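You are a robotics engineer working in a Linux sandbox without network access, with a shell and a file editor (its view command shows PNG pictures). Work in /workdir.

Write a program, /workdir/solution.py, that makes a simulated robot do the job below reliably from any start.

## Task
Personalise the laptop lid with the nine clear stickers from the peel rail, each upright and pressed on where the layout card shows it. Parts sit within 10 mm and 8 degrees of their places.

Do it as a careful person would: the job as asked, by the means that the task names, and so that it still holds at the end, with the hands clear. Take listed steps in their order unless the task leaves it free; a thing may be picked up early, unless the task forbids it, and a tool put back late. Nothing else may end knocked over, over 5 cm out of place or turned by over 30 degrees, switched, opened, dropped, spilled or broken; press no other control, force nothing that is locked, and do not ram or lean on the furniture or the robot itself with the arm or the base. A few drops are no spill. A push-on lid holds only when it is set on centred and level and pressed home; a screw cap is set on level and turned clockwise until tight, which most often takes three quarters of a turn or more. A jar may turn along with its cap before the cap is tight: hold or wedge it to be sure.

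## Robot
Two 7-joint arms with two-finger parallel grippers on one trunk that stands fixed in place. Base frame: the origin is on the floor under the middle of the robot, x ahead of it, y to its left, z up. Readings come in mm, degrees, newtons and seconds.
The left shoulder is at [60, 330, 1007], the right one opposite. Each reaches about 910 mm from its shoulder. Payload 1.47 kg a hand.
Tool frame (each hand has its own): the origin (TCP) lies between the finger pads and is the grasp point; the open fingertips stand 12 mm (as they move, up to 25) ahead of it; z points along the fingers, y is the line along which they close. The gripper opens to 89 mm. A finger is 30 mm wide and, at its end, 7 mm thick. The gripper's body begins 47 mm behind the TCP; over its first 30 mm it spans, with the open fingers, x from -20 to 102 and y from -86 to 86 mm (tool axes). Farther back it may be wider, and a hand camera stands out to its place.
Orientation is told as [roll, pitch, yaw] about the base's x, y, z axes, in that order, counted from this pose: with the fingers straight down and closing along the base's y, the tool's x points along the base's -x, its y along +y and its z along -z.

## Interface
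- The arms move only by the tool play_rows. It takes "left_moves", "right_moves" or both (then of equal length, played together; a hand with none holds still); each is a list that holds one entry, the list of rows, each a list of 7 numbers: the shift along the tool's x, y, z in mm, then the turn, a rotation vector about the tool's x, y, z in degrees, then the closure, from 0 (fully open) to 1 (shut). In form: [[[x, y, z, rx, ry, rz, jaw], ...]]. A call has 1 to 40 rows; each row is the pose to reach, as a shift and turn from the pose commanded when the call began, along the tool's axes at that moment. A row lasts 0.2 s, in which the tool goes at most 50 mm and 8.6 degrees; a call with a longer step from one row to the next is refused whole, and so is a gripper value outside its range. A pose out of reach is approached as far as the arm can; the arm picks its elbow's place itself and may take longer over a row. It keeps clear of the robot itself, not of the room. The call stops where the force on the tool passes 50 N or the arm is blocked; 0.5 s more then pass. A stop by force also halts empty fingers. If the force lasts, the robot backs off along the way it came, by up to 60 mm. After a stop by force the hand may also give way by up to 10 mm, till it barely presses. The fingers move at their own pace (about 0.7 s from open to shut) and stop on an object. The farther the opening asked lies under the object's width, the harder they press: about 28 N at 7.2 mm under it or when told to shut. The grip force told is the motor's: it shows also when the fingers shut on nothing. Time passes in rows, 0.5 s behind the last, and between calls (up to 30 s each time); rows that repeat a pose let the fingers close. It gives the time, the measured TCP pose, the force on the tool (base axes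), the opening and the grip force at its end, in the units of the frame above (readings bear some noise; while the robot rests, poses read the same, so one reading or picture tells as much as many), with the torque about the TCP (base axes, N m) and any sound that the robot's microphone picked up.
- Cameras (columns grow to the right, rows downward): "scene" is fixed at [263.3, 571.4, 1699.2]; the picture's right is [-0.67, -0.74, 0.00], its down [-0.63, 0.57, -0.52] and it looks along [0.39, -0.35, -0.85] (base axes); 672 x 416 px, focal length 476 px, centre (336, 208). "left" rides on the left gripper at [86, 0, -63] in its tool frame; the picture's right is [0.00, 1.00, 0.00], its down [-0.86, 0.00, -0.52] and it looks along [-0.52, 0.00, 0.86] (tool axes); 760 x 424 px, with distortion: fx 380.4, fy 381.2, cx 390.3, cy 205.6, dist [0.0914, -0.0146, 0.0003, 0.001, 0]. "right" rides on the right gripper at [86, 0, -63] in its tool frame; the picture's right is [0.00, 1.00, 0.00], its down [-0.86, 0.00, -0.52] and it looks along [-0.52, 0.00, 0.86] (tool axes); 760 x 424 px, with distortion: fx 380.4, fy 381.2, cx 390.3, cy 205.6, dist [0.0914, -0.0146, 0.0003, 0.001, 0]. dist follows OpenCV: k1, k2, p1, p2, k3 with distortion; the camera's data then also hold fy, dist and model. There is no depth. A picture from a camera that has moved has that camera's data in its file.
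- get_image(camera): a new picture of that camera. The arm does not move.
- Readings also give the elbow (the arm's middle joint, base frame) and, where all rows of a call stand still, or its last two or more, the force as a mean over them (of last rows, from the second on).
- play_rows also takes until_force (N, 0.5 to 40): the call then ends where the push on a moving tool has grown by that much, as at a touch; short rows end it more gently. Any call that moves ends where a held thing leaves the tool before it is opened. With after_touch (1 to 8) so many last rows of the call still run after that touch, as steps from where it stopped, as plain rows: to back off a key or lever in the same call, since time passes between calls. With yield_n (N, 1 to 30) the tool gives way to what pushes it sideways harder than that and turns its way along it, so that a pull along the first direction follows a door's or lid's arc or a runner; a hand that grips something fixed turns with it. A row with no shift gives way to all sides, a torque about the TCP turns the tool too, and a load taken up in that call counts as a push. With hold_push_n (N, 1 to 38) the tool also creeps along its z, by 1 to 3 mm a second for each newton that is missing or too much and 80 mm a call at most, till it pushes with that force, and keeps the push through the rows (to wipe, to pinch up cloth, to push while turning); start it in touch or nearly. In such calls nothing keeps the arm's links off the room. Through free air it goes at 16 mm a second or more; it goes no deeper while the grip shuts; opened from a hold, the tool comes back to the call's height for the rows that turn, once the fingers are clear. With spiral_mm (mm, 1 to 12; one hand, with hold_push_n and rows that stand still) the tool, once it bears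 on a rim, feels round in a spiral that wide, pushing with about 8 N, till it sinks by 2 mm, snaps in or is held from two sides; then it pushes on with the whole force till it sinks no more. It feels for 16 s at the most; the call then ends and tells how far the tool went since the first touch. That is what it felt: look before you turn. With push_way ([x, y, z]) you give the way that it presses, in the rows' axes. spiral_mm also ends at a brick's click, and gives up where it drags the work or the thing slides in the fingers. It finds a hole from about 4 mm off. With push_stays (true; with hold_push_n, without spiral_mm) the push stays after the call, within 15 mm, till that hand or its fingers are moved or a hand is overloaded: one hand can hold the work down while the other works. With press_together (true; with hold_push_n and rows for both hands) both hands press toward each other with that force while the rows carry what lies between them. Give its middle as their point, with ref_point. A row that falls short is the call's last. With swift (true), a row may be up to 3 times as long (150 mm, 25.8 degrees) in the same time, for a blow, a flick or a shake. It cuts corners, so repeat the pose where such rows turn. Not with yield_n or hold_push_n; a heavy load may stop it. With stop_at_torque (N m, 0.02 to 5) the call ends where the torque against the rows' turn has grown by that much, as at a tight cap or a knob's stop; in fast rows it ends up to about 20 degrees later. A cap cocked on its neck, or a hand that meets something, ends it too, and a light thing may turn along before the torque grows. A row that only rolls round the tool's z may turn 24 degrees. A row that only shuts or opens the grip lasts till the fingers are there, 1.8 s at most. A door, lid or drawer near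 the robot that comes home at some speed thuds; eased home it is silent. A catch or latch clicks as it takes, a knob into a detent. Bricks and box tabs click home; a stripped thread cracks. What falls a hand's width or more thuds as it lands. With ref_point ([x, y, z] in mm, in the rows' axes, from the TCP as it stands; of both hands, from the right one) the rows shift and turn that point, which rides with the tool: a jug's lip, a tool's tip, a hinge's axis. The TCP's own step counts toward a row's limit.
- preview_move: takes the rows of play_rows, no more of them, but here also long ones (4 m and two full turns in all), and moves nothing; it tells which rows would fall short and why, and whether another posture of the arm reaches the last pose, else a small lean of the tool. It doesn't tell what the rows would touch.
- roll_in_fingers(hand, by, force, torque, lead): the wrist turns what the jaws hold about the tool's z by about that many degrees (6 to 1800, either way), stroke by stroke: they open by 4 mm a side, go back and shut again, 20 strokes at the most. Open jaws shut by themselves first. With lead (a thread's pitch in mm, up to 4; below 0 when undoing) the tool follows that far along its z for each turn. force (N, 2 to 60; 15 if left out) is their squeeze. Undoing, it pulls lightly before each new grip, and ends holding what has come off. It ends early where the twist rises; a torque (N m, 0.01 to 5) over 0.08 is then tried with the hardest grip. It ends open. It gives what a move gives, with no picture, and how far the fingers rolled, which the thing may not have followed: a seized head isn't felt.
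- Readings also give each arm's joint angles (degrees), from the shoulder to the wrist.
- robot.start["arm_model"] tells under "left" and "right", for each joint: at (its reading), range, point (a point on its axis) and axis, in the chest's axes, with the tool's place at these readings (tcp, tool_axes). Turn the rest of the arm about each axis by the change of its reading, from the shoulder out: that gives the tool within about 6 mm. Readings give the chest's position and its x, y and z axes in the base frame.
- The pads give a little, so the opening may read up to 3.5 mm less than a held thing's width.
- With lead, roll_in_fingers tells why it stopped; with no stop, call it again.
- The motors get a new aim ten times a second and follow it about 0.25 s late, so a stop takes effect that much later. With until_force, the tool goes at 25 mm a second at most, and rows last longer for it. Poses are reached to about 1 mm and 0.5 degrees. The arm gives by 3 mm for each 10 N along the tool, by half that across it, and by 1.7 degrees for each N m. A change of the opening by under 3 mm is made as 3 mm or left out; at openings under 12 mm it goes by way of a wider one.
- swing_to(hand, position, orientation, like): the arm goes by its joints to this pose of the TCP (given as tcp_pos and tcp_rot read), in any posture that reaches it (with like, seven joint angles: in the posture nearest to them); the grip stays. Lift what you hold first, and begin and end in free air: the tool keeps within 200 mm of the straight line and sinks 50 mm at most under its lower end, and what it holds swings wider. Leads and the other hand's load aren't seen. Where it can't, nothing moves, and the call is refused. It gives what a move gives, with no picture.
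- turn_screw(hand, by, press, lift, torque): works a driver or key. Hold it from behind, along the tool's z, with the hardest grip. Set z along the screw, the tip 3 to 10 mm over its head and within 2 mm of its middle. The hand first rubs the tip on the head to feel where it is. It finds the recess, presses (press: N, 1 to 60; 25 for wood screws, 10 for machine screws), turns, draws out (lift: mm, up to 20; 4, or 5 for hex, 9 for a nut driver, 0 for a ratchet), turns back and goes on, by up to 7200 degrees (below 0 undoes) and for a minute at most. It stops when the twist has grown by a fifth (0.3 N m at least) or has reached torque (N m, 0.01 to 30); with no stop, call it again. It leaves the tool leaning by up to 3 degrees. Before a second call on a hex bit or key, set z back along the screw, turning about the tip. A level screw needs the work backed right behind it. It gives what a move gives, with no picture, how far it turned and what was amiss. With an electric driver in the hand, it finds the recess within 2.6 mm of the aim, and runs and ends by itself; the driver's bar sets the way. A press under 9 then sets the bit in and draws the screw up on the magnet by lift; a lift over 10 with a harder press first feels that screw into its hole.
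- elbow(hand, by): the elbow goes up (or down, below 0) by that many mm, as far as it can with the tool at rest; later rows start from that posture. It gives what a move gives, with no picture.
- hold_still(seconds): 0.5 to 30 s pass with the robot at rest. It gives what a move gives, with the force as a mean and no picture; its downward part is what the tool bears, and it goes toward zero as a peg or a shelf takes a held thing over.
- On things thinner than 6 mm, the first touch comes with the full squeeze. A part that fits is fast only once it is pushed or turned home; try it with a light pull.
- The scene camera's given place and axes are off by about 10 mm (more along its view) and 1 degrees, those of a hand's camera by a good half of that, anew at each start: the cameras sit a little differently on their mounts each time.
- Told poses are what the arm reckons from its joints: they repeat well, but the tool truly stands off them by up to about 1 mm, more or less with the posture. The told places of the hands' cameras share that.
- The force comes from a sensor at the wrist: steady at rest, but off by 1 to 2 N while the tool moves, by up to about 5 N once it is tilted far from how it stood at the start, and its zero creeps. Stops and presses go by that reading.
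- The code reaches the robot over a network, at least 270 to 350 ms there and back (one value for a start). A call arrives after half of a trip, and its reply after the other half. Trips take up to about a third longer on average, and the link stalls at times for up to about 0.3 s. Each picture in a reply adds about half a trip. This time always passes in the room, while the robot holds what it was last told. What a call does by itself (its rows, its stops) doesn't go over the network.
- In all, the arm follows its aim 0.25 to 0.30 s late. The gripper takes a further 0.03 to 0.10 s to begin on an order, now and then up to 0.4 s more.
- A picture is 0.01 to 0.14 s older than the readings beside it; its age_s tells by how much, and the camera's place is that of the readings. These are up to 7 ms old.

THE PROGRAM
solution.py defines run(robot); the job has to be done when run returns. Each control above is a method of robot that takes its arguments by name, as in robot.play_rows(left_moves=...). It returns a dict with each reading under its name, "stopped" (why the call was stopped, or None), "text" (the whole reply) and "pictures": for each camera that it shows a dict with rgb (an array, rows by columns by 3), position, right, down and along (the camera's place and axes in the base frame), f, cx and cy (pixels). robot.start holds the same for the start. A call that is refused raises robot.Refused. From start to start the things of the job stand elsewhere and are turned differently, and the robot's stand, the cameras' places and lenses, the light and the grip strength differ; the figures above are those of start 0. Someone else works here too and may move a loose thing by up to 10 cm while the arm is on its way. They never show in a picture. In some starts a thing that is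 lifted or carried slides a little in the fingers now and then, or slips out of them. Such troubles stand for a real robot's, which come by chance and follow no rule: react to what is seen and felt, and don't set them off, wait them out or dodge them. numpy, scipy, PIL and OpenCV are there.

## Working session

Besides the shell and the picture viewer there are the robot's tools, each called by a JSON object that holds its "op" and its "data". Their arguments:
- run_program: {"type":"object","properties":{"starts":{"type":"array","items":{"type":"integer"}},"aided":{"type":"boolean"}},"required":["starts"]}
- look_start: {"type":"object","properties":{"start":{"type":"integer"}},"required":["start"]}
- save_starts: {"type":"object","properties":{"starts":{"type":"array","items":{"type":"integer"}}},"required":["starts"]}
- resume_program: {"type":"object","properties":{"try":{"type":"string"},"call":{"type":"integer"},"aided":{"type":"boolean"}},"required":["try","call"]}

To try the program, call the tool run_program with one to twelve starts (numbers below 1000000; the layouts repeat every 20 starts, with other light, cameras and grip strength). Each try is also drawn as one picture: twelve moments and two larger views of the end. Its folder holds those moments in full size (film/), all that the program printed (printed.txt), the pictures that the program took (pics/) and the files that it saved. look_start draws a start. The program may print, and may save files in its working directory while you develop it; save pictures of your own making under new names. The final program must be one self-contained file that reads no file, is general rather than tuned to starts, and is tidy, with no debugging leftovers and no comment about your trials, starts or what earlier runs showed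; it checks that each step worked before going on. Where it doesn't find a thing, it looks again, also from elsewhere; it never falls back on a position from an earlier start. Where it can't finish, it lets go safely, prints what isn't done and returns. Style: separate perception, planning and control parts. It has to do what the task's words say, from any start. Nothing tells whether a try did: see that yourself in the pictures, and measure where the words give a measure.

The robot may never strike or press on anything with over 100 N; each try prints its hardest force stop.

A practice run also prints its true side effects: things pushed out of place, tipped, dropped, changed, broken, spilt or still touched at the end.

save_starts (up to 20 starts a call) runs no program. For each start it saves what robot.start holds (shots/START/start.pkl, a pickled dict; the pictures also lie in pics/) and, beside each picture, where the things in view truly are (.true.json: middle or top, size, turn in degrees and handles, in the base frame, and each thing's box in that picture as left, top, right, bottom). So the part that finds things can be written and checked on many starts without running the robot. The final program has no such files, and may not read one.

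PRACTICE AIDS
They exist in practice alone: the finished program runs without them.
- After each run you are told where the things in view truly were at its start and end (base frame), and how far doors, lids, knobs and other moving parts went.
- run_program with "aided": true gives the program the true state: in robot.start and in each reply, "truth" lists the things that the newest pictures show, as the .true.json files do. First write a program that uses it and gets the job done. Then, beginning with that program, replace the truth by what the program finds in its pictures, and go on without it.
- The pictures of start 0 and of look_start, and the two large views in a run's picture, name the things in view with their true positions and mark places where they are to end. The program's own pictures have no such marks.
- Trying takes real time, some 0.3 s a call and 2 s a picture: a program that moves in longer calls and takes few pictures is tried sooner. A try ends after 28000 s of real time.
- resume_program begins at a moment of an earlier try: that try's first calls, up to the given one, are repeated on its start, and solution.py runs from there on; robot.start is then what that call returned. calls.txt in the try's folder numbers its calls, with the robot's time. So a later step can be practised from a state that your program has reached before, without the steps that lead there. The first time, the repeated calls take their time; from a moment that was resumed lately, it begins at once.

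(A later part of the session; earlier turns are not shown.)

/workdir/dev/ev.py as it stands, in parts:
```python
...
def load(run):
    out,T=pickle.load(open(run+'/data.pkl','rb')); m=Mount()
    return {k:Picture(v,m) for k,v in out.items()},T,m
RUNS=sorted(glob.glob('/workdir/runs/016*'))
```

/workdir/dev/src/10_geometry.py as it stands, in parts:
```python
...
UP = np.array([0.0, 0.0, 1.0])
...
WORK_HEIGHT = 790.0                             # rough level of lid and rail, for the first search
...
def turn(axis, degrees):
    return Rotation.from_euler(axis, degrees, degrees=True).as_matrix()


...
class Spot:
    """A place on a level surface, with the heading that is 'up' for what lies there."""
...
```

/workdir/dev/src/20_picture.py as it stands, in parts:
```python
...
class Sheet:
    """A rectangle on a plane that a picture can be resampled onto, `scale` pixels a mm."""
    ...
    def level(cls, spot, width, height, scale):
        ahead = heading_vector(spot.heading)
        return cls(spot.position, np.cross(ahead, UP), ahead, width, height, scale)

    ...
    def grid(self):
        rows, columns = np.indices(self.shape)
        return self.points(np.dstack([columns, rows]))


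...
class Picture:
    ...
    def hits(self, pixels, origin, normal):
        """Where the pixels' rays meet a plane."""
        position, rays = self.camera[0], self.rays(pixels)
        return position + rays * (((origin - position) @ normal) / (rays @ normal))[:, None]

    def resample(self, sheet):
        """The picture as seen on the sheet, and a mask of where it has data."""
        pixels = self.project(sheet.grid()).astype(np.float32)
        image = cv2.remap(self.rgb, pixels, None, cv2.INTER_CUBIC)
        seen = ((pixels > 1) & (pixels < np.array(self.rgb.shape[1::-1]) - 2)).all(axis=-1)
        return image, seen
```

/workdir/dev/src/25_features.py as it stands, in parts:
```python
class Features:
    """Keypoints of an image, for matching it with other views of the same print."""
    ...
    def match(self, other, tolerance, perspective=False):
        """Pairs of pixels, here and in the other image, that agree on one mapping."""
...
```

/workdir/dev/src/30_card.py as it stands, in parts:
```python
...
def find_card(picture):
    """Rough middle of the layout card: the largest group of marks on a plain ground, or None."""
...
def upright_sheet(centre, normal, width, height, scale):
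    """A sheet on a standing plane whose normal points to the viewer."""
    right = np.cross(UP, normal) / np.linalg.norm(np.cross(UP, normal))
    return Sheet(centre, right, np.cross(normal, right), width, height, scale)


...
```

```bash
cd /workdir/dev; cat src/25_features.py src/30_card.py
```

```text
class Features:
    """Keypoints of an image, for matching it with other views of the same print."""

    def __init__(self, image, mask=None):
        grey = cv2.cvtColor(image, cv2.COLOR_RGB2GRAY)
        grey = (255 * (grey / max(np.percentile(grey, 99), 1)).clip(0, 1) ** 0.7).astype(np.uint8)
        if mask is not None:
            mask = cv2.erode(mask.astype(np.uint8), np.ones((7, 7), np.uint8))
        finder = cv2.SIFT_create(3000, contrastThreshold=0.02, enable_precise_upscale=True)
        keypoints, self.descriptors = finder.detectAndCompute(grey, mask)
        self.pixels = np.array([keypoint.pt for keypoint in keypoints]).reshape(-1, 2)

    def match(self, other, tolerance, perspective=False):
        """Pairs of pixels, here and in the other image, that agree on one mapping."""
        nothing = np.zeros((0, 2)), np.zeros((0, 2))
        if min(len(self.pixels), len(other.pixels)) < 8:
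            return nothing
        nearest = cv2.BFMatcher().knnMatch(self.descriptors, other.descriptors, k=2)
        clear = {tuple(other.pixels[a.trainIdx]): a.queryIdx for a, b in nearest if a.distance < 0.85 * b.distance}
        if len(clear) < 8:
            return nothing
        here, there = self.pixels[list(clear.values())], np.array(list(clear))
        fit = cv2.findHomography if perspective else cv2.estimateAffinePartial2D
        mapping, agree = fit(here, there, method=cv2.RANSAC, ransacReprojThreshold=tolerance, maxIters=10000)
        return nothing if mapping is None else (here[agree.ravel() > 0], there[agree.ravel() > 0])


def common_pixels(pictures, sheet):
    """For each two pictures, the pixels where both show the same points on or near the sheet."""
    features = [Features(*picture.resample(sheet)) for picture in pictures]
    links = []
    for i, j in itertools.combinations(range(len(pictures)), 2):
        here, there = features[i].match(features[j], 0.8 * sheet.scale, perspective=True)
        if len(here) >= 15:
            some = np.linspace(0, len(here) - 1, min(len(here), 50)).astype(int)
            here, there = here[some], there[some]
            links.append((pictures[i], pictures[i].project(sheet.points(here)),
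                          pictures[j], pictures[j].project(sheet.points(there))))
    return links


def disagreement(links, origin, normal):
    """How far apart linked pixels fall on a plane."""
    return np.concatenate([(first.hits(here, origin, normal) - second.hits(there, origin, normal)).ravel()
                           for first, here, second, there in links])


def calibrate(mount, pictures, place):
    """Fit the camera's mount to views of a level print near `place`; gives the print's height."""
    height = place[2]
    for _ in range(2):
        links = common_pixels(pictures, Sheet.level(Spot(np.r_[place[:2], height], 0), 210, 180, 1.6))
        if len(links) < 2 * len(pictures) - 3:
            raise Trouble("too few views of the lid's picture match")

        def residuals(values):
            mount.error = values[:6]
            for picture, slack in zip(pictures, values[7:].reshape(-1, 3)):
                picture.slack = slack
            return np.r_[2 * disagreement(links, values[6] * UP, UP), values[:3] / 8, values[3:6], 2 * values[7:]]

        fit = least_squares(residuals, np.r_[mount.error, height, np.zeros(3 * len(pictures))],
                            loss="soft_l1", max_nfev=30)
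        misfit, height = np.median(np.abs(residuals(fit.x))), fit.x[6]
    print("calib", [len(l[1]) for l in links], round(misfit, 2), np.abs(fit.x[7:]).max().round(2))
    if misfit > 1 or np.abs(fit.x[7:]).max() > 3:
        mount.error = np.zeros(6)
        raise Trouble("the views of the lid's picture disagree")
    return height


def disc(radius):
    return cv2.getStructuringElement(cv2.MORPH_ELLIPSE, (2 * round(radius) + 1,) * 2)


def plain_marks(image, scale):
    """Sticker-sized coloured marks that stand alone on a plain ground; `scale` in pixels a mm.

    Gives their boxes (left, top, right, bottom) and the image divided by its ground.
    """
    smooth = cv2.GaussianBlur(image, (0, 0), 0.7)
    ground = cv2.medianBlur(image, 2 * round(40 * scale) + 1) + np.float32(8)
    ratio = (smooth + np.float32(8)) / ground
    coloured = (np.ptp(ratio, axis=2) > 0.2) & (np.ptp(ground, axis=2) < 0.3 * ground.max(axis=2))
    marked = np.abs(ratio - 1).max(axis=2) > 0.15
    joined = cv2.morphologyEx(coloured.astype(np.uint8), cv2.MORPH_CLOSE, disc(4 * scale))
    count, labels, stats, _ = cv2.connectedComponentsWithStats(joined)
    boxes = []
    for label in range(1, count):
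        size = stats[label, 2:4] / scale
        if not (14 < size.max() < 1.1 * STICKER_LENGTH and size.min() > 3):
            continue
        near = cv2.dilate((labels == label).astype(np.uint8), disc(8 * scale))
        ring = smooth[cv2.dilate(near, disc(4 * scale)) > near] + np.float32(8)
        if (np.abs(ring / np.median(ring, axis=0) - 1).max(axis=1) > 0.15).mean() < 0.2:
            pieces = cv2.connectedComponents((marked & (near > 0)).astype(np.uint8))[1]
            rows, columns = np.nonzero(np.isin(pieces, pieces[(labels == label) & (pieces > 0)]))
            boxes.append([columns.min(), rows.min(), columns.max(), rows.max()])
    return np.array(boxes, float).reshape(-1, 4), (image + np.float32(8)) / ground


def find_card(picture):
    """Rough middle of the layout card: the largest group of marks on a plain ground, or None."""
    boxes, _ = plain_marks(picture.rgb, 0.5)
    if len(boxes) < 5:
        return None
    middles = (boxes[:, :2] + boxes[:, 2:]) / 2
    close = np.linalg.norm(middles[:, None] - middles, axis=2) < 150
    group = middles[close[close.sum(axis=1).argmax()]]
    if len(group) < 5:
        return None
    middle = (group.min(axis=0) + group.max(axis=0)) / 2
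    return picture.hits([middle], (WORK_HEIGHT + 25) * UP, UP)[0]


def chroma(image):
    """Colour without brightness, as a complex number whose angle is the hue."""
    red, green, blue = np.moveaxis(image.astype(np.float32), -1, 0)
    return (red - (green + blue) / 2) + 0.866j * (green - blue)


class Motif:
    """What is printed on one sticker, as the card shows it, and where it belongs on the lid."""
    SCALE = 2.0

    def __init__(self, number, patch, white, place):
        self.number, self.white, self.place = number, white, place
        colours = chroma(patch)
        total = (colours * np.abs(colours)).sum()
        self.hue = total / abs(total)
        self.shape = self.ink(colours)

    def __str__(self):
        ahead, left = self.place
        return f"sticker {self.number + 1} (place: {ahead:.0f} mm up, {left:.0f} mm left of the lid's picture)"

    def ink(self, colours):
        aligned = colours * np.conj(self.hue)
        return np.maximum(aligned.real - 1.5 * np.abs(aligned.imag), 0).astype(np.float32)

    def response(self, image, seen, scale, rows=slice(None)):
        """Likeness to the motif (or to some rows of it) for each place in a resampled image."""
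        ink = self.ink(chroma(image / self.white)) * seen
        shape = cv2.resize(self.shape, None, fx=scale / self.SCALE, fy=scale / self.SCALE, interpolation=cv2.INTER_AREA)
        height = len(shape)
        first, last, _ = rows.indices(height)
        ink, shape = ink[first:len(ink) - height + last], shape[first:last]
        likeness = cv2.matchTemplate(ink, shape, cv2.TM_CCOEFF_NORMED)
        strength = cv2.matchTemplate(ink, shape / shape.sum(), cv2.TM_CCORR)
        return likeness * np.minimum(strength / 15, 1)


def peak_of(response):
    """Height and sub-pixel place (from the middle; right, down) of the highest point."""
    row, column = np.unravel_index(response.argmax(), response.shape)
    place = np.array([column, row], float)
    for axis, (line, at) in enumerate(((response[row], column), (response[:, column], row))):
        if 0 < at < len(line) - 1:
            place[axis] += (line[at + 1] - line[at - 1]) / (2 * (2 * line[at] - line[at - 1] - line[at + 1]) + 1e-9)
    return float(response[row, column]), place - (np.array(response.shape[::-1]) - 1) / 2


def match_motif(picture, motif, spot, reach, turns=(0,), rows=slice(None)):
    """Best likeness to the motif within `reach` of a spot, and the spot where it is found."""
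    best = (-1.0, spot)
    for degrees in turns:
        turned = spot.moved(0, 0, degrees)
        sheet = Sheet.level(turned, STICKER_WIDTH + 2 * reach, STICKER_LENGTH + 2 * reach, Motif.SCALE)
        score, (right, down) = peak_of(motif.response(*picture.resample(sheet), Motif.SCALE, rows))
        if score > best[0]:
            best = score, turned.moved(-down / Motif.SCALE, -right / Motif.SCALE)
    return best


def upright_sheet(centre, normal, width, height, scale):
    """A sheet on a standing plane whose normal points to the viewer."""
    right = np.cross(UP, normal) / np.linalg.norm(np.cross(UP, normal))
    return Sheet(centre, right, np.cross(normal, right), width, height, scale)


def fit_card(pictures, rough_middle):
    """The card's plane, from two views of it."""
    centre, normal = rough_middle, turn("y", -25) @ [-1.0, 0.0, 0.0]
    for _ in range(2):
        sheet = upright_sheet(centre, normal, 260, 170, 2.0)
        links = common_pixels(pictures, sheet)
        if not links:
            raise Trouble("the views of the layout card do not match")

        def plane(values):
            tilted = normal + values[1] * sheet.right + values[2] * sheet.up
            return centre + values[0] * normal, tilted / np.linalg.norm(tilted)

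        fit = least_squares(lambda values: disagreement(links, *plane(values)), np.zeros(3), loss="soft_l1")
        origin, normal = plane(fit.x)
        centre = links[0][0].hits(links[0][1], origin, normal).mean(axis=0)
    return upright_sheet(centre, normal, 260, 170, 2.0)


def find_print(card_picture, rough_card, picture):
    """Rough middle of the print that is already on the lid and that the card shows too, or None."""
    card = Features(*card_picture.resample(upright_sheet(rough_card, turn("y", -25) @ [-1.0, 0, 0], 260, 170, 1.5)))
    middle = picture.hits([picture.lens[:2, 2] - [0, 60]], WORK_HEIGHT * UP, UP)[0]
    sheet = Sheet.level(Spot(middle, 0), 800, 700, 1.0)
    image, seen = picture.resample(sheet)
    off_card = (sheet.grid() - rough_card)[..., 0] < -70
    _, there = card.match(Features(image, seen & off_card), 4)
    if len(there) < 10 or np.ptp(there, axis=0).min() < 40:
        return None
    return sheet.points((there.min(axis=0) + there.max(axis=0)) / 2)


def similarity(source, target):
    """Least-squares turn and scale (as a complex factor) and the two means, for pixel pairs."""
    source, target = source @ [1, 1j], target @ [1, 1j]
    a, b = source - source.mean(), target - target.mean()
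    return (b * a.conj()).sum() / (a * a.conj()).sum().real, source.mean(), target.mean()


class Lid:
    """The laptop lid, known by the print on it; `spot` is the print's middle, headed as on the card."""

    def __init__(self, top_view, middle, card_picture, card):
        sheet = Sheet.level(Spot(middle, 0), 240, 240, 1.4)
        on_card, on_lid = Features(*card_picture.resample(card)).match(Features(*top_view.resample(sheet)), 2)
        if len(on_card) < 20:
            raise Trouble("the card's picture does not match the lid")
        factor, card_mean, lid_mean = similarity(on_card, on_lid)
        self.spot = Spot(sheet.points([lid_mean.real, lid_mean.imag]), -np.degrees(np.angle(factor)))
        shrink = sheet.scale / (abs(factor) * card.scale)
        self.on_card = Sheet(card.points([card_mean.real, card_mean.imag]), shrink * card.right, shrink * card.up,
                             400, 300, Motif.SCALE)
        self.sheet = Sheet.level(self.spot, 180, 140, 1.6)
        self.features = Features(*top_view.resample(self.sheet))
        print("lid matches", len(on_card), "shrink", round(shrink, 4))

    def locate(self, picture, reach):
        """Where a picture shows the lid's spot, within about `reach` of the last one; or None."""
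        sheet = Sheet.level(self.spot, self.sheet.width + 2 * reach, self.sheet.height + 2 * reach, self.sheet.scale)
        known, found = self.features.match(Features(*picture.resample(sheet)), 2.5)
        if len(known) < 15:
            return None
        factor, known_mean, found_mean = similarity(known, found)
        if abs(abs(factor) - 1) > 0.04:
            return None
        middle = found_mean + factor / abs(factor) * ((np.array(self.sheet.shape[::-1]) - 1) / 2 @ [1, 1j] - known_mean)
        return Spot(sheet.points([middle.real, middle.imag]), wrapped(self.spot.heading - np.degrees(np.angle(factor))))

    def place_of(self, motif):
        return self.spot.moved(*motif.place)


def read_layout(card_picture, lid):
    """The motifs that the card shows around the lid's print."""
    image, seen = card_picture.resample(lid.on_card)
    boxes, ratio = plain_marks(image, Motif.SCALE)
    size = round(STICKER_WIDTH * Motif.SCALE), round(STICKER_LENGTH * Motif.SCALE)
    motifs = []
    for box in boxes:
        middle = (box[:2] + box[2:]) / 2
        if seen[int(box[1]):int(box[3]), int(box[0]):int(box[2])].all():
            patch = cv2.getRectSubPix(image, size, tuple(middle))
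            border = np.concatenate([patch[:6].reshape(-1, 3), patch[-6:].reshape(-1, 3)])
            white = (np.median(border, axis=0) / np.median(border, axis=0).mean()).astype(np.float32)
            right, down = (middle - (np.array(lid.on_card.shape[::-1]) - 1) / 2) / Motif.SCALE
            motifs.append(Motif(len(motifs), patch / white, white, (-down, -right)))
    return motifs
```

```bash
cd /workdir/dev; cat src/50_control.py; cat d1.py ev.py show.py t5.py; cat layouts.py | head -60
```

```text
# ----------------------------------------------------------------------------
# Control
# ----------------------------------------------------------------------------

class Arm:
    """Moves one hand in base-frame poses and keeps its latest readings."""

    def __init__(self, robot, side, readings):
        self.robot, self.side, self.readings = robot, side, readings
        self.kinematics = Kinematics(robot.start, side)
        self.mount = Mount()
        self.opening = FULL_OPENING

    def reading(self, name):
        return self.readings[f"{self.side}_{name}"]

    @property
    def pose(self):
        return Pose(np.array(self.reading("tcp_pos"), float), turn("xyz", self.reading("tcp_rot")) @ FINGERS_DOWN)

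    @property
    def joints(self):
        return np.array(self.reading("joint angles"), float)

    def holds_film(self):
        """With shut fingers: whether something lies between them."""
        return self.opening == 0 and self.reading("width") > 0.15

    def photograph(self):
        return Picture(self.robot.get_image(camera=self.side)["pictures"][self.side], self.mount)

    def follow(self, way, step=40.0, **options):
        """Go through `way`: poses, and numbers, which set the opening where the hand then is."""
        start = last = self.pose
        opening, rows = self.opening, []
        for goal in way:
            if not isinstance(goal, Pose):
                goal, opening = last, goal
            shift, rotation = goal.position - last.position, last.turn_to(goal)
            count = int(max(np.linalg.norm(shift) / step, np.linalg.norm(rotation) / 8)) + 1
            for share in np.arange(1, count + 1) / count:
                here = Pose(last.position + share * shift,
                            last.axes @ Rotation.from_rotvec(share * rotation, degrees=True).as_matrix())
                rows.append([*(start.axes.T @ (here.position - start.position)).tolist(),
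                             *start.turn_to(here).tolist(), 1 - opening / FULL_OPENING])
            last = goal
        if "hold_push_n" in options:
            options["push_way"] = (start.axes.T @ -UP).tolist()
        self.readings.update(self.robot.play_rows(**{f"{self.side}_moves": [rows]}, **options))
        self.opening = opening

    def move(self, way, step=40.0, within=2.0):
        """Follow `way` through free air and make sure that the hand has come to its end."""
        goal = [pose for pose in way if isinstance(pose, Pose)][-1]
        self.follow(way, step)
        if self.pose.is_near(goal, 12, 5) and not self.pose.is_near(goal, within, 1) and not self.readings["stopped"]:
            self.follow([goal, goal])
        if not self.pose.is_near(goal, within + 2, 2):
            raise Trouble(f"the {self.side} hand did not reach its pose ({self.readings['stopped']})")

    def set_opening(self, opening):
        if opening != self.opening:
            self.follow([opening])

    def posture(self, poses):
        return self.kinematics.posture(poses, self.joints)

    def travel(self, poses):
        """Go through free air to the first pose, in a posture from which the others can follow."""
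        goal, posture = poses[0], self.posture(poses)
        if posture is None:
            raise Trouble(f"a pose is out of the {self.side} arm's reach")
        angles = Rotation.from_matrix(goal.axes @ FINGERS_DOWN).as_euler("xyz", degrees=True)
        try:
            self.readings.update(self.robot.swing_to(hand=self.side, position=goal.position.tolist(),
                                                     orientation=angles.tolist(), like=posture.tolist()))
        except self.robot.Refused as refusal:
            print("REFUSED", refusal)
        if not self.pose.is_near(goal, 4, 2):
            self.move([goal])

import pickle,time
def aim(axes,target,distance):
    return Pose(np.array(target)-axes@(CAMERA_SEAT+distance*CAMERA_CLEAR_RAY),axes)
def options(target,distance,heading,dip,spins):
    return [aim(hand_axes(heading,d,s),target,distance) for d in (dip,dip-10,dip-20) for s in spins]
OVER=lambda:[options([740,310,780],520,0,85,(15,25,35)),options([610,-130,800],450,-20,85,(20,30))]
CARD=lambda card,ch:[options(card,240,ch+a,d,(0,15,-15,25,-25,35)) for a,d in((0,60),(22,68),(-22,68))]
LID=lambda bike:[options(bike,ds,0,d,s) for ds,d,s in((260,88,(20,30,40)),(250,75,(90,)),(260,62,(180,)),(250,75,(-90,-110)),(270,65,(20,30,40)))]
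RAIL=lambda rail:[options(rail.point(-38,100),250,rail.heading,90,(0,15,30)),options(rail.point(-38,-90),270,rail.heading-25,85,(25,)),options(rail.point(-38,-150),300,-45,65,(45,))]
def run(robot):
    rd=dict(robot.start); L=Arm(robot,'left',rd); R=Arm(robot,'right',rd)
    T={t['name']:t for t in robot.start['truth']}; out={}
    def say(a,n): print('##',n,rd['clock'],a.reading('tcp_pos'),a.joints,flush=True)
    def shot(n,pose=None,swing=True):
        if isinstance(pose,list): pose=next((p for p in pose if L.posture([p]) is not None),pose[0])
        try:
            if pose is not None: L.travel([pose]) if swing else L.move([pose])
        except Trouble as e: print('##',n,e); return
        r=robot.get_image(camera='left'); out[n]=r['pictures']['left']; T.update({t['name']:t for t in r['truth']}); say(L,n)
        out[n]['tool']=(L.pose.position,L.pose.axes)
    R.travel([Pose(np.array([300,-600,1080.]),hand_axes(-85,90,0))]); say(R,'park')
    for i,p in enumerate(OVER()): shot(f'over{i+1}',p)
    lap=np.array(T['laptop']['centre']); bike=np.array(T['motorbike sticker']['centre'])
    C=T.get('layout card',dict(centre=lap+[250,105,76],yaw=-90)); card=np.array(C['centre']); ch=C['yaw']+90
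    for i,p in enumerate(CARD(card,ch)): shot(f'card{i+1}',p)
    for i,p in enumerate(LID(bike)): shot(f'lid{i+1}',p)
    for n,(a,l) in dict(hoverR=(-88,127),hoverN=(-88,-127),hoverS=(61,-116),hoverF=(22,135)).items():
        if n=='hoverR': L.set_opening(0)
        shot(n,Pose(np.array([lap[0]+a,lap[1]+l,777.5+95]),hand_axes(0,80,90)),swing=False if n!='hoverR' else True)
    L.move([L.pose.shifted(70*UP-[60,0,0]),FULL_OPENING])
    rail=Spot(np.array(T['sticker peel rail']['centre'])*[1,1,0]+810*UP,T['sticker peel rail']['yaw']+90)
    for i,p in enumerate(RAIL(rail)): shot(f'rail{i+1}',p)
    L.set_opening(30)
    try:
      for i in (0,3,5):
        ax=hand_axes(rail.heading,30,90); g=Pose(rail.point(-38-26+TAB,200-50*i)-ax[:,2]*(TAB-GRIP_DEPTH+FINGERTIP),ax)
        pre=g.shifted(-45*ax[:,2]+35*UP)
        L.travel([pre.shifted(50*UP),pre,g]); say(L,'swing')
        shot(f'pre{i}',pre,False)
        L.move([pre.shifted(50*UP)])
    except Trouble as e: print('##',e)
    pickle.dump((out,T),open('data.pkl','wb'))
    print('\n'*3000)
import glob,pickle,time,sys
for f in sorted(glob.glob('/workdir/dev/src/*.py')): exec(compile(open(f).read(),f,'exec'))
from show import grid
np.set_printoptions(precision=2,suppress=True,linewidth=180)
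def load(run):
    out,T=pickle.load(open(run+'/data.pkl','rb')); m=Mount()
    return {k:Picture(v,m) for k,v in out.items()},T,m
RUNS=sorted(glob.glob('/workdir/runs/016*'))
import sys,pickle,cv2,numpy as np
def grid(ims,nc,f=1):
    H=max(i.shape[0] for i in ims);W=max(i.shape[1] for i in ims)
    ims=[cv2.copyMakeBorder(i if i.ndim==3 else cv2.cvtColor(i,cv2.COLOR_GRAY2BGR),0,H-i.shape[0],0,W-i.shape[1],0) for i in ims]
    while len(ims)%nc: ims.append(np.zeros_like(ims[0]))
    g=np.vstack([np.hstack(ims[i:i+nc]) for i in range(0,len(ims),nc)])
    cv2.imwrite('/workdir/viz/a.png',cv2.resize(g,None,fx=f,fy=f,interpolation=cv2.INTER_AREA)[:,:,::-1])
if __name__=='__main__':
    out,T=pickle.load(open(f'/workdir/runs/{sys.argv[1]}/data.pkl','rb')); ims=[]
    for n,p in out.items():
        im=p['rgb'][::-1,::-1].copy(); cv2.putText(im,n,(5,30),0,1,(255,255,0),2); ims.append(im)
    grid(ims,4,.62)
from ev import *
from layouts import TARGET
ims=[]
for run in RUNS:
    P,T,m=load(run); t=time.time(); c=find_card(P['over1']); b=find_print(P['card1'],c,P['over1'])
    print(run[-7:],len(plain_marks(P['over1'].rgb,.5)[0]),c,T['layout card']['centre'],b,T['motorbike sticker']['centre'])
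    m.error,z=pickle.load(open(run+'/cal.pkl','rb'))
    card=fit_card([P['card2'],P['card3']],c); n=np.cross(card.right,card.up)
    lid=Lid(P['lid3'],np.r_[b[:2],z],P['card1'],card); M=read_layout(P['card1'],lid)
    lap=Spot(np.array(T['laptop lid']['centre'],float),T['laptop']['yaw']-90)
    print('   normal',n,'heading',round(lid.spot.heading,2),len(M),' '.join(str(np.round(lap.offset_of(lid.place_of(k))[:2],1)) for k in sorted(M,key=lambda k:k.place[1])),round(time.time()-t,1))
    print('   track',[ (k,None if (s:=lid.locate(P[k],40)) is None else np.round(lid.spot.offset_of(s),1).tolist()) for k in('lid1','lid2','hoverR','hoverN','hoverS','over1')])
    ims.append(P['card1'].resample(lid.on_card)[0])
grid(ims,4,.5)
import json,glob,numpy as np
ORDER=['letter n','sun','letter d','letter r','fir','letter e','letter o','mountain','letter i']
TARGET={'fir':(-135.4,31.4),'sun':(115.9,70.2),'mountain':(115.9,7),'letter r':(-126.8,-79),'letter i':(-84.5,-79),'letter d':(-42,-79),'letter e':(1,-79),'letter o':(84.3,-79),'letter n':(127.5,-79)}
def truth(s):
    T={}
    for f in glob.glob(f'/workdir/shots/{s}/pics/*.true.json'):
        for t in json.load(open(f))['things']: T[t['name']]=t
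    return T
```

```bash
cd /workdir/dev; cat > t6.py <<'E'
from ev import *
ims=[]
for run in RUNS:
    P,T,m=load(run); c=find_card(P['over1'])
    ci=P['card1'].resample(upright_sheet(c, turn("y", -25) @ [-1.0, 0, 0], 260, 170, 1.5))
    card=Features(*ci)
    picture=P['over1']
    middle = picture.hits([picture.lens[:2, 2] - [0, 60]], WORK_HEIGHT * UP, UP)[0]
    sheet = Sheet.level(Spot(middle, 0), 800, 700, 1.0)
    image, seen = picture.resample(sheet)
    off_card = (sheet.grid() - c)[..., 0] < -70
    F=Features(image, seen & off_card)
    _, there = card.match(F, 4)
    print(run,c,T['layout card']['centre'],len(card.pixels),len(F.pixels),len(there), np.ptp(there,axis=0) if len(there) else None)
    if len(ims)<6: ims+= [ci[0], image*(seen&off_card)[...,None]]
grid(ims,4,.5)
E
python t6.py
```

```text
/workdir/runs/016_start1 [919.08 378.29 815.  ] [940.0, 390.0, 829.0] 305 480 5 [53.02 55.47]
/workdir/runs/016_start10 [892.39 397.36 815.  ] [925.0, 390.0, 829.0] 302 444 3 [318.31  59.61]
/workdir/runs/016_start13 [931.01 444.08 815.  ] [950.0, 443.0, 829.0] 245 216 4 [19.54 28.62]
/workdir/runs/016_start14 [904.07 390.38 815.  ] [937.0, 389.0, 829.0] 236 294 4 [122.49  11.42]
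/workdir/runs/016_start16 [934.93 336.05 815.  ] [976.0, 340.0, 829.0] 283 447 9 [77.54 45.18]
/workdir/runs/016_start4 [866.79 281.7  815.  ] [909.0, 288.0, 829.0] 246 264 5 [70.73 33.62]
/workdir/runs/016_start6 [890.4  387.61 815.  ] [940.0, 390.0, 829.0] 172 274 3 [29.65 14.  ]
/workdir/runs/016_start9 [853.73 391.23 815.  ] [890.0, 390.0, 829.0] 277 209 8 [88.15 54.77]
```

View /workdir/viz/a.png

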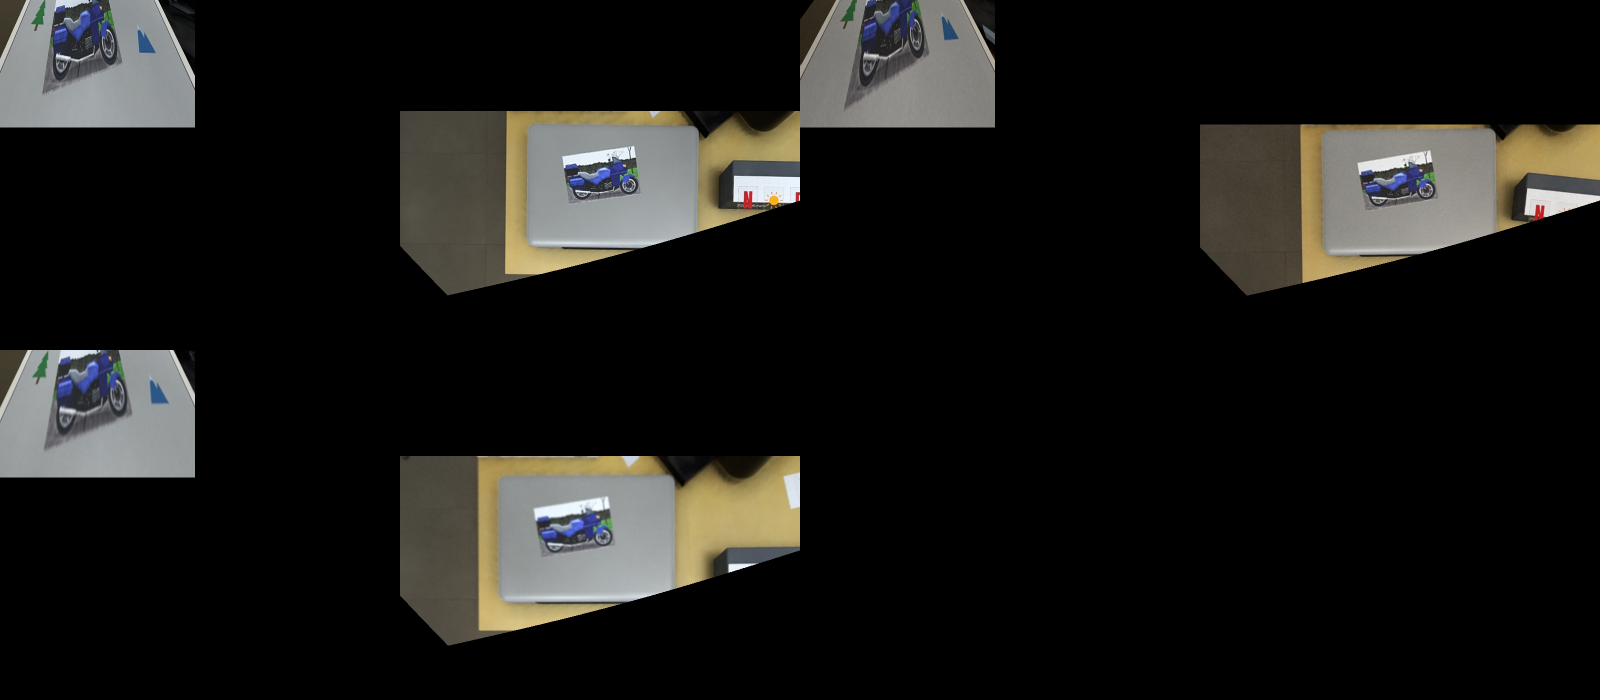

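```bash
cd /workdir/dev; sed -i 's/turn("y", -25)/turn("y", 25)/' src/30_card.py t6.py; python t6.py; python -c "
from ev import *
P,T,m=load(RUNS[0]); print(T['layout card'])
"
```

```text
/workdir/runs/016_start1 [919.08 378.29 815.  ] [940.0, 390.0, 829.0] 277 480 76 [147.98 102.68]
/workdir/runs/016_start10 [892.39 397.36 815.  ] [925.0, 390.0, 829.0] 288 444 90 [153.65 110.79]
/workdir/runs/016_start13 [931.01 444.08 815.  ] [950.0, 443.0, 829.0] 403 216 63 [149.98 113.66]
/workdir/runs/016_start14 [904.07 390.38 815.  ] [937.0, 389.0, 829.0] 402 294 87 [151.47 109.63]
/workdir/runs/016_start16 [934.93 336.05 815.  ] [976.0, 340.0, 829.0] 413 447 133 [155.41 101.84]
/workdir/runs/016_start4 [866.79 281.7  815.  ] [909.0, 288.0, 829.0] 366 264 117 [149.01 108.41]
/workdir/runs/016_start6 [890.4  387.61 815.  ] [940.0, 390.0, 829.0] 320 274 76 [149.01 101.52]
/workdir/runs/016_start9 [853.73 391.23 815.  ] [890.0, 390.0, 829.0] 397 209 67 [140.22  71.  ]
{'name': 'layout card', 'centre': [940.0, 390.0, 829.0], 'size': [260.0, 133.0, 179.0], 'yaw': -90.0, 'tilt': 0, 'foot_top_z': [740.0, 919.0]}
```

View /workdir/viz/a.png

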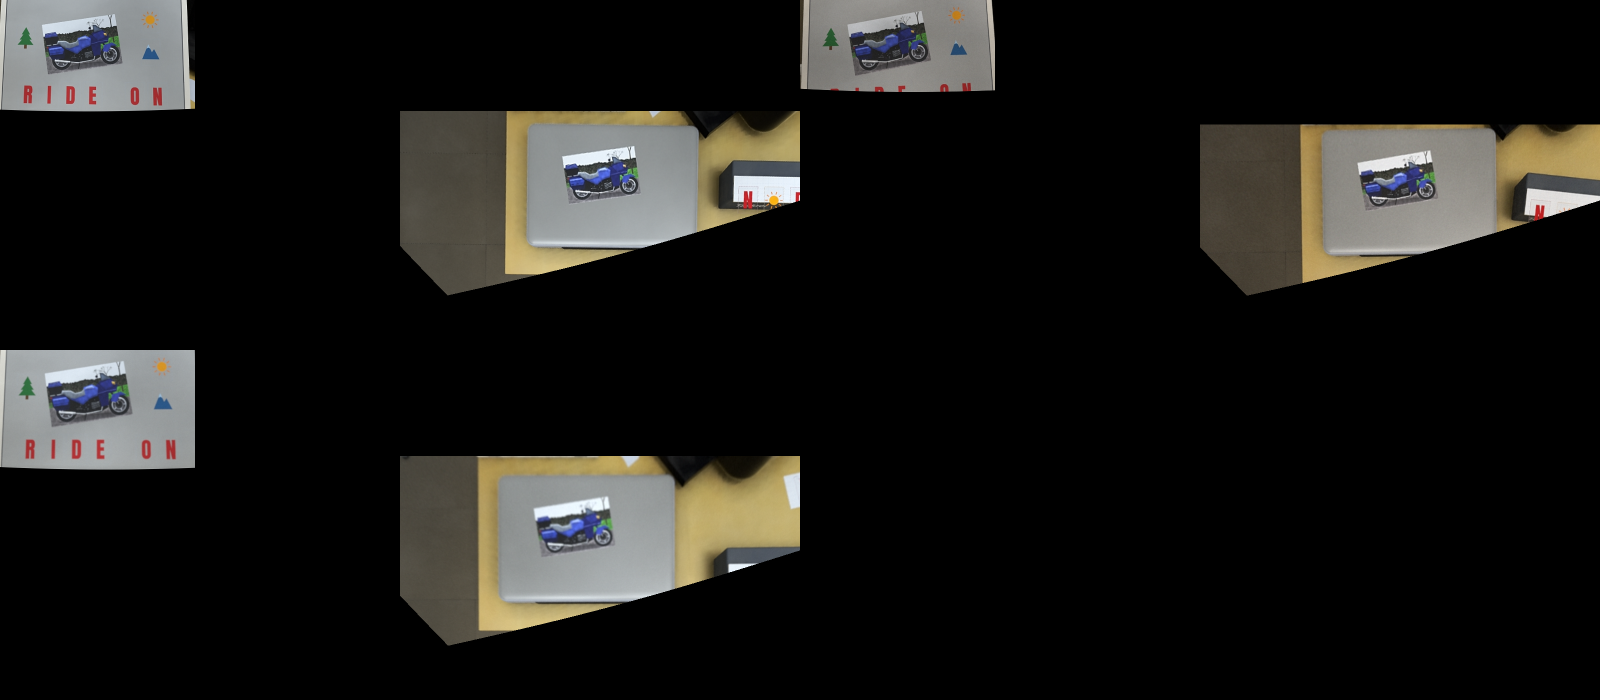

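```bash
cd /workdir/dev; python t5.py
```

```text
_start1 10 [919.08 378.29 815.  ] [940.0, 390.0, 829.0] [721.34 297.86 790.  ] [716.0, 307.0, 778.0]
lid matches 175 shrink 0.6835
   normal [-0.87 -0.    0.5 ] heading -0.01 3 [  70.5 -115.7] [   6.3 -115.7] [ 31.3 135.6] 1.9
   track [('lid1', [0.2, 0.4, 0.1]), ('lid2', [0.2, 0.0, 0.0]), ('hoverR', [-0.0, 0.4, 0.0]), ('hoverN', [-0.0, -0.4, 0.0]), ('hoverS', [0.3, -0.0, 0.1]), ('over1', [-0.1, 0.7, 0.1])]
start10 11 [892.39 397.36 815.  ] [925.0, 390.0, 829.0] [711.24 310.69 790.  ] [716.0, 307.0, 778.0]
lid matches 193 shrink 0.6842
   normal [-0.87 -0.03  0.5 ] heading 0.04 3 [  69.1 -114.5] [   4.6 -114.5] [ 29.4 136.8] 1.8
   track [('lid1', [0.3, 0.2, 0.0]), ('lid2', [0.2, -0.0, -0.0]), ('hoverR', [-0.2, 0.4, 0.1]), ('hoverN', [-0.2, -0.4, -0.0]), ('hoverS', [0.1, 0.3, 0.1]), ('over1', [-0.2, -0.2, -0.0])]
start13 12 [931.01 444.08 815.  ] [950.0, 443.0, 829.0] [718.53 349.81 790.  ] [716.0, 357.0, 778.0]
lid matches 146 shrink 0.6839
   normal [-0.87  0.01  0.5 ] heading -0.06 6 [  70.8 -115.1] [   6.  -114.8] [-78.4  -0.2] [-78.6  43.1] [-78.5  85.3] [ 31.  136.2] 1.9
   track [('lid1', [-0.2, -0.1, -0.0]), ('lid2', [-0.5, -0.1, -0.0]), ('hoverR', [-0.4, 0.0, -0.0]), ('hoverN', [-0.3, -0.6, -0.1]), ('hoverS', [-0.1, -0.4, -0.2]), ('over1', [0.1, -0.6, -0.2])]
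start14 13 [904.07 390.38 815.  ] [937.0, 389.0, 829.0] [712.01 309.38 790.  ] [716.0, 307.0, 778.0]
lid matches 166 shrink 0.6835
   normal [-0.87  0.03  0.5 ] heading 0.06 3 [  70.2 -113.2] [   5.7 -113.1] [ 30.5 138. ] 1.9
   track [('lid1', [-0.2, -0.2, -0.1]), ('lid2', [0.1, -0.2, -0.0]), ('hoverR', [-0.6, 0.1, 0.0]), ('hoverN', [-0.5, -0.2, -0.1]), ('hoverS', [0.0, -0.3, -0.1]), ('over1', [-0.0, -0.3, -0.1])]
start16 10 [934.93 336.05 815.  ] [976.0, 340.0, 829.0] [711.32 259.62 790.  ] [716.0, 257.0, 778.0]
lid matches 204 shrink 0.683
   normal [-0.87 -0.01  0.5 ] heading -0.18 9 [ -79.  -127.8] [  70.8 -116.8] [   5.8 -116.4] [-78.8 -83.6] [-79.1  -1.3] [-78.4  42.4] [-78.1  84.4] [-78.2 126.2] [ 31.9 135.3] 2.2
   track [('lid1', [0.1, 0.2, 0.0]), ('lid2', [0.2, 0.1, -0.0]), ('hoverR', [-0.4, 0.3, 0.0]), ('hoverN', [0.2, -1.2, 0.1]), ('hoverS', [0.6, -0.0, 0.0]), ('over1', [0.0, -0.5, 0.0])]
_start4 9 [866.79 281.7  815.  ] [909.0, 288.0, 829.0] [655.78 212.55 790.  ] [666.0, 207.0, 778.0]
lid matches 154 shrink 0.6812
   normal [-0.86 -0.03  0.5 ] heading 0.04 8 [ -79.6 -126.4] [  69.3 -114.8] [   4.8 -114.9] [-79.7 -82.4] [-79.7  -0.4] [-80.   42.8] [-79.8  85.1] [ 29.7 136.2] 1.5
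   track [('lid1', [0.1, -0.2, -0.0]), ('lid2', [0.1, -0.1, -0.0]), ('hoverR', [-0.3, 0.3, -0.0]), ('hoverN', [-0.1, -0.4, -0.0]), ('hoverS', [0.2, -0.5, -0.0]), ('over1', [-0.0, 0.0, -0.1])]
_start6 11 [890.4  387.61 815.  ] [940.0, 390.0, 829.0] [704.75 305.62 790.  ] [716.0, 307.0, 778.0]
lid matches 211 shrink 0.6815
   normal [-0.87  0.    0.5 ] heading -0.08 3 [  69.1 -115.2] [   4.6 -115.1] [ 29.4 135.9] 1.8
   track [('lid1', [-0.0, 0.1, -0.0]), ('lid2', [0.1, 0.3, -0.0]), ('hoverR', [-0.6, 0.2, -0.0]), ('hoverN', [-0.2, -0.1, -0.0]), ('hoverS', [0.4, 0.4, -0.0]), ('over1', [0.0, 0.0, 0.0])]
_start9 11 [853.73 391.23 815.  ] [890.0, 390.0, 829.0] [592.93 256.05 790.  ] [576.0, 250.0, 778.0]
lid matches 147 shrink 0.6836
   normal [-0.87  0.    0.5 ] heading -178.8 9 [ -79.1 -126.6] [   5.1 -114.6] [  70.1 -113.8] [-79.3 -82.6] [-80.1  -0.3] [-80.5  43.2] [-80.9  85.2] [-81.  127.2] [ 28.5 137. ] 2.1
   track [('lid1', [0.3, 0.0, 0.0]), ('lid2', [-0.1, -0.2, -0.0]), ('hoverR', None), ('hoverN', [0.3, 0.2, -0.0]), ('hoverS', [-0.1, 0.2, -0.1]), ('over1', [-0.2, -0.1, -0.0])]
```

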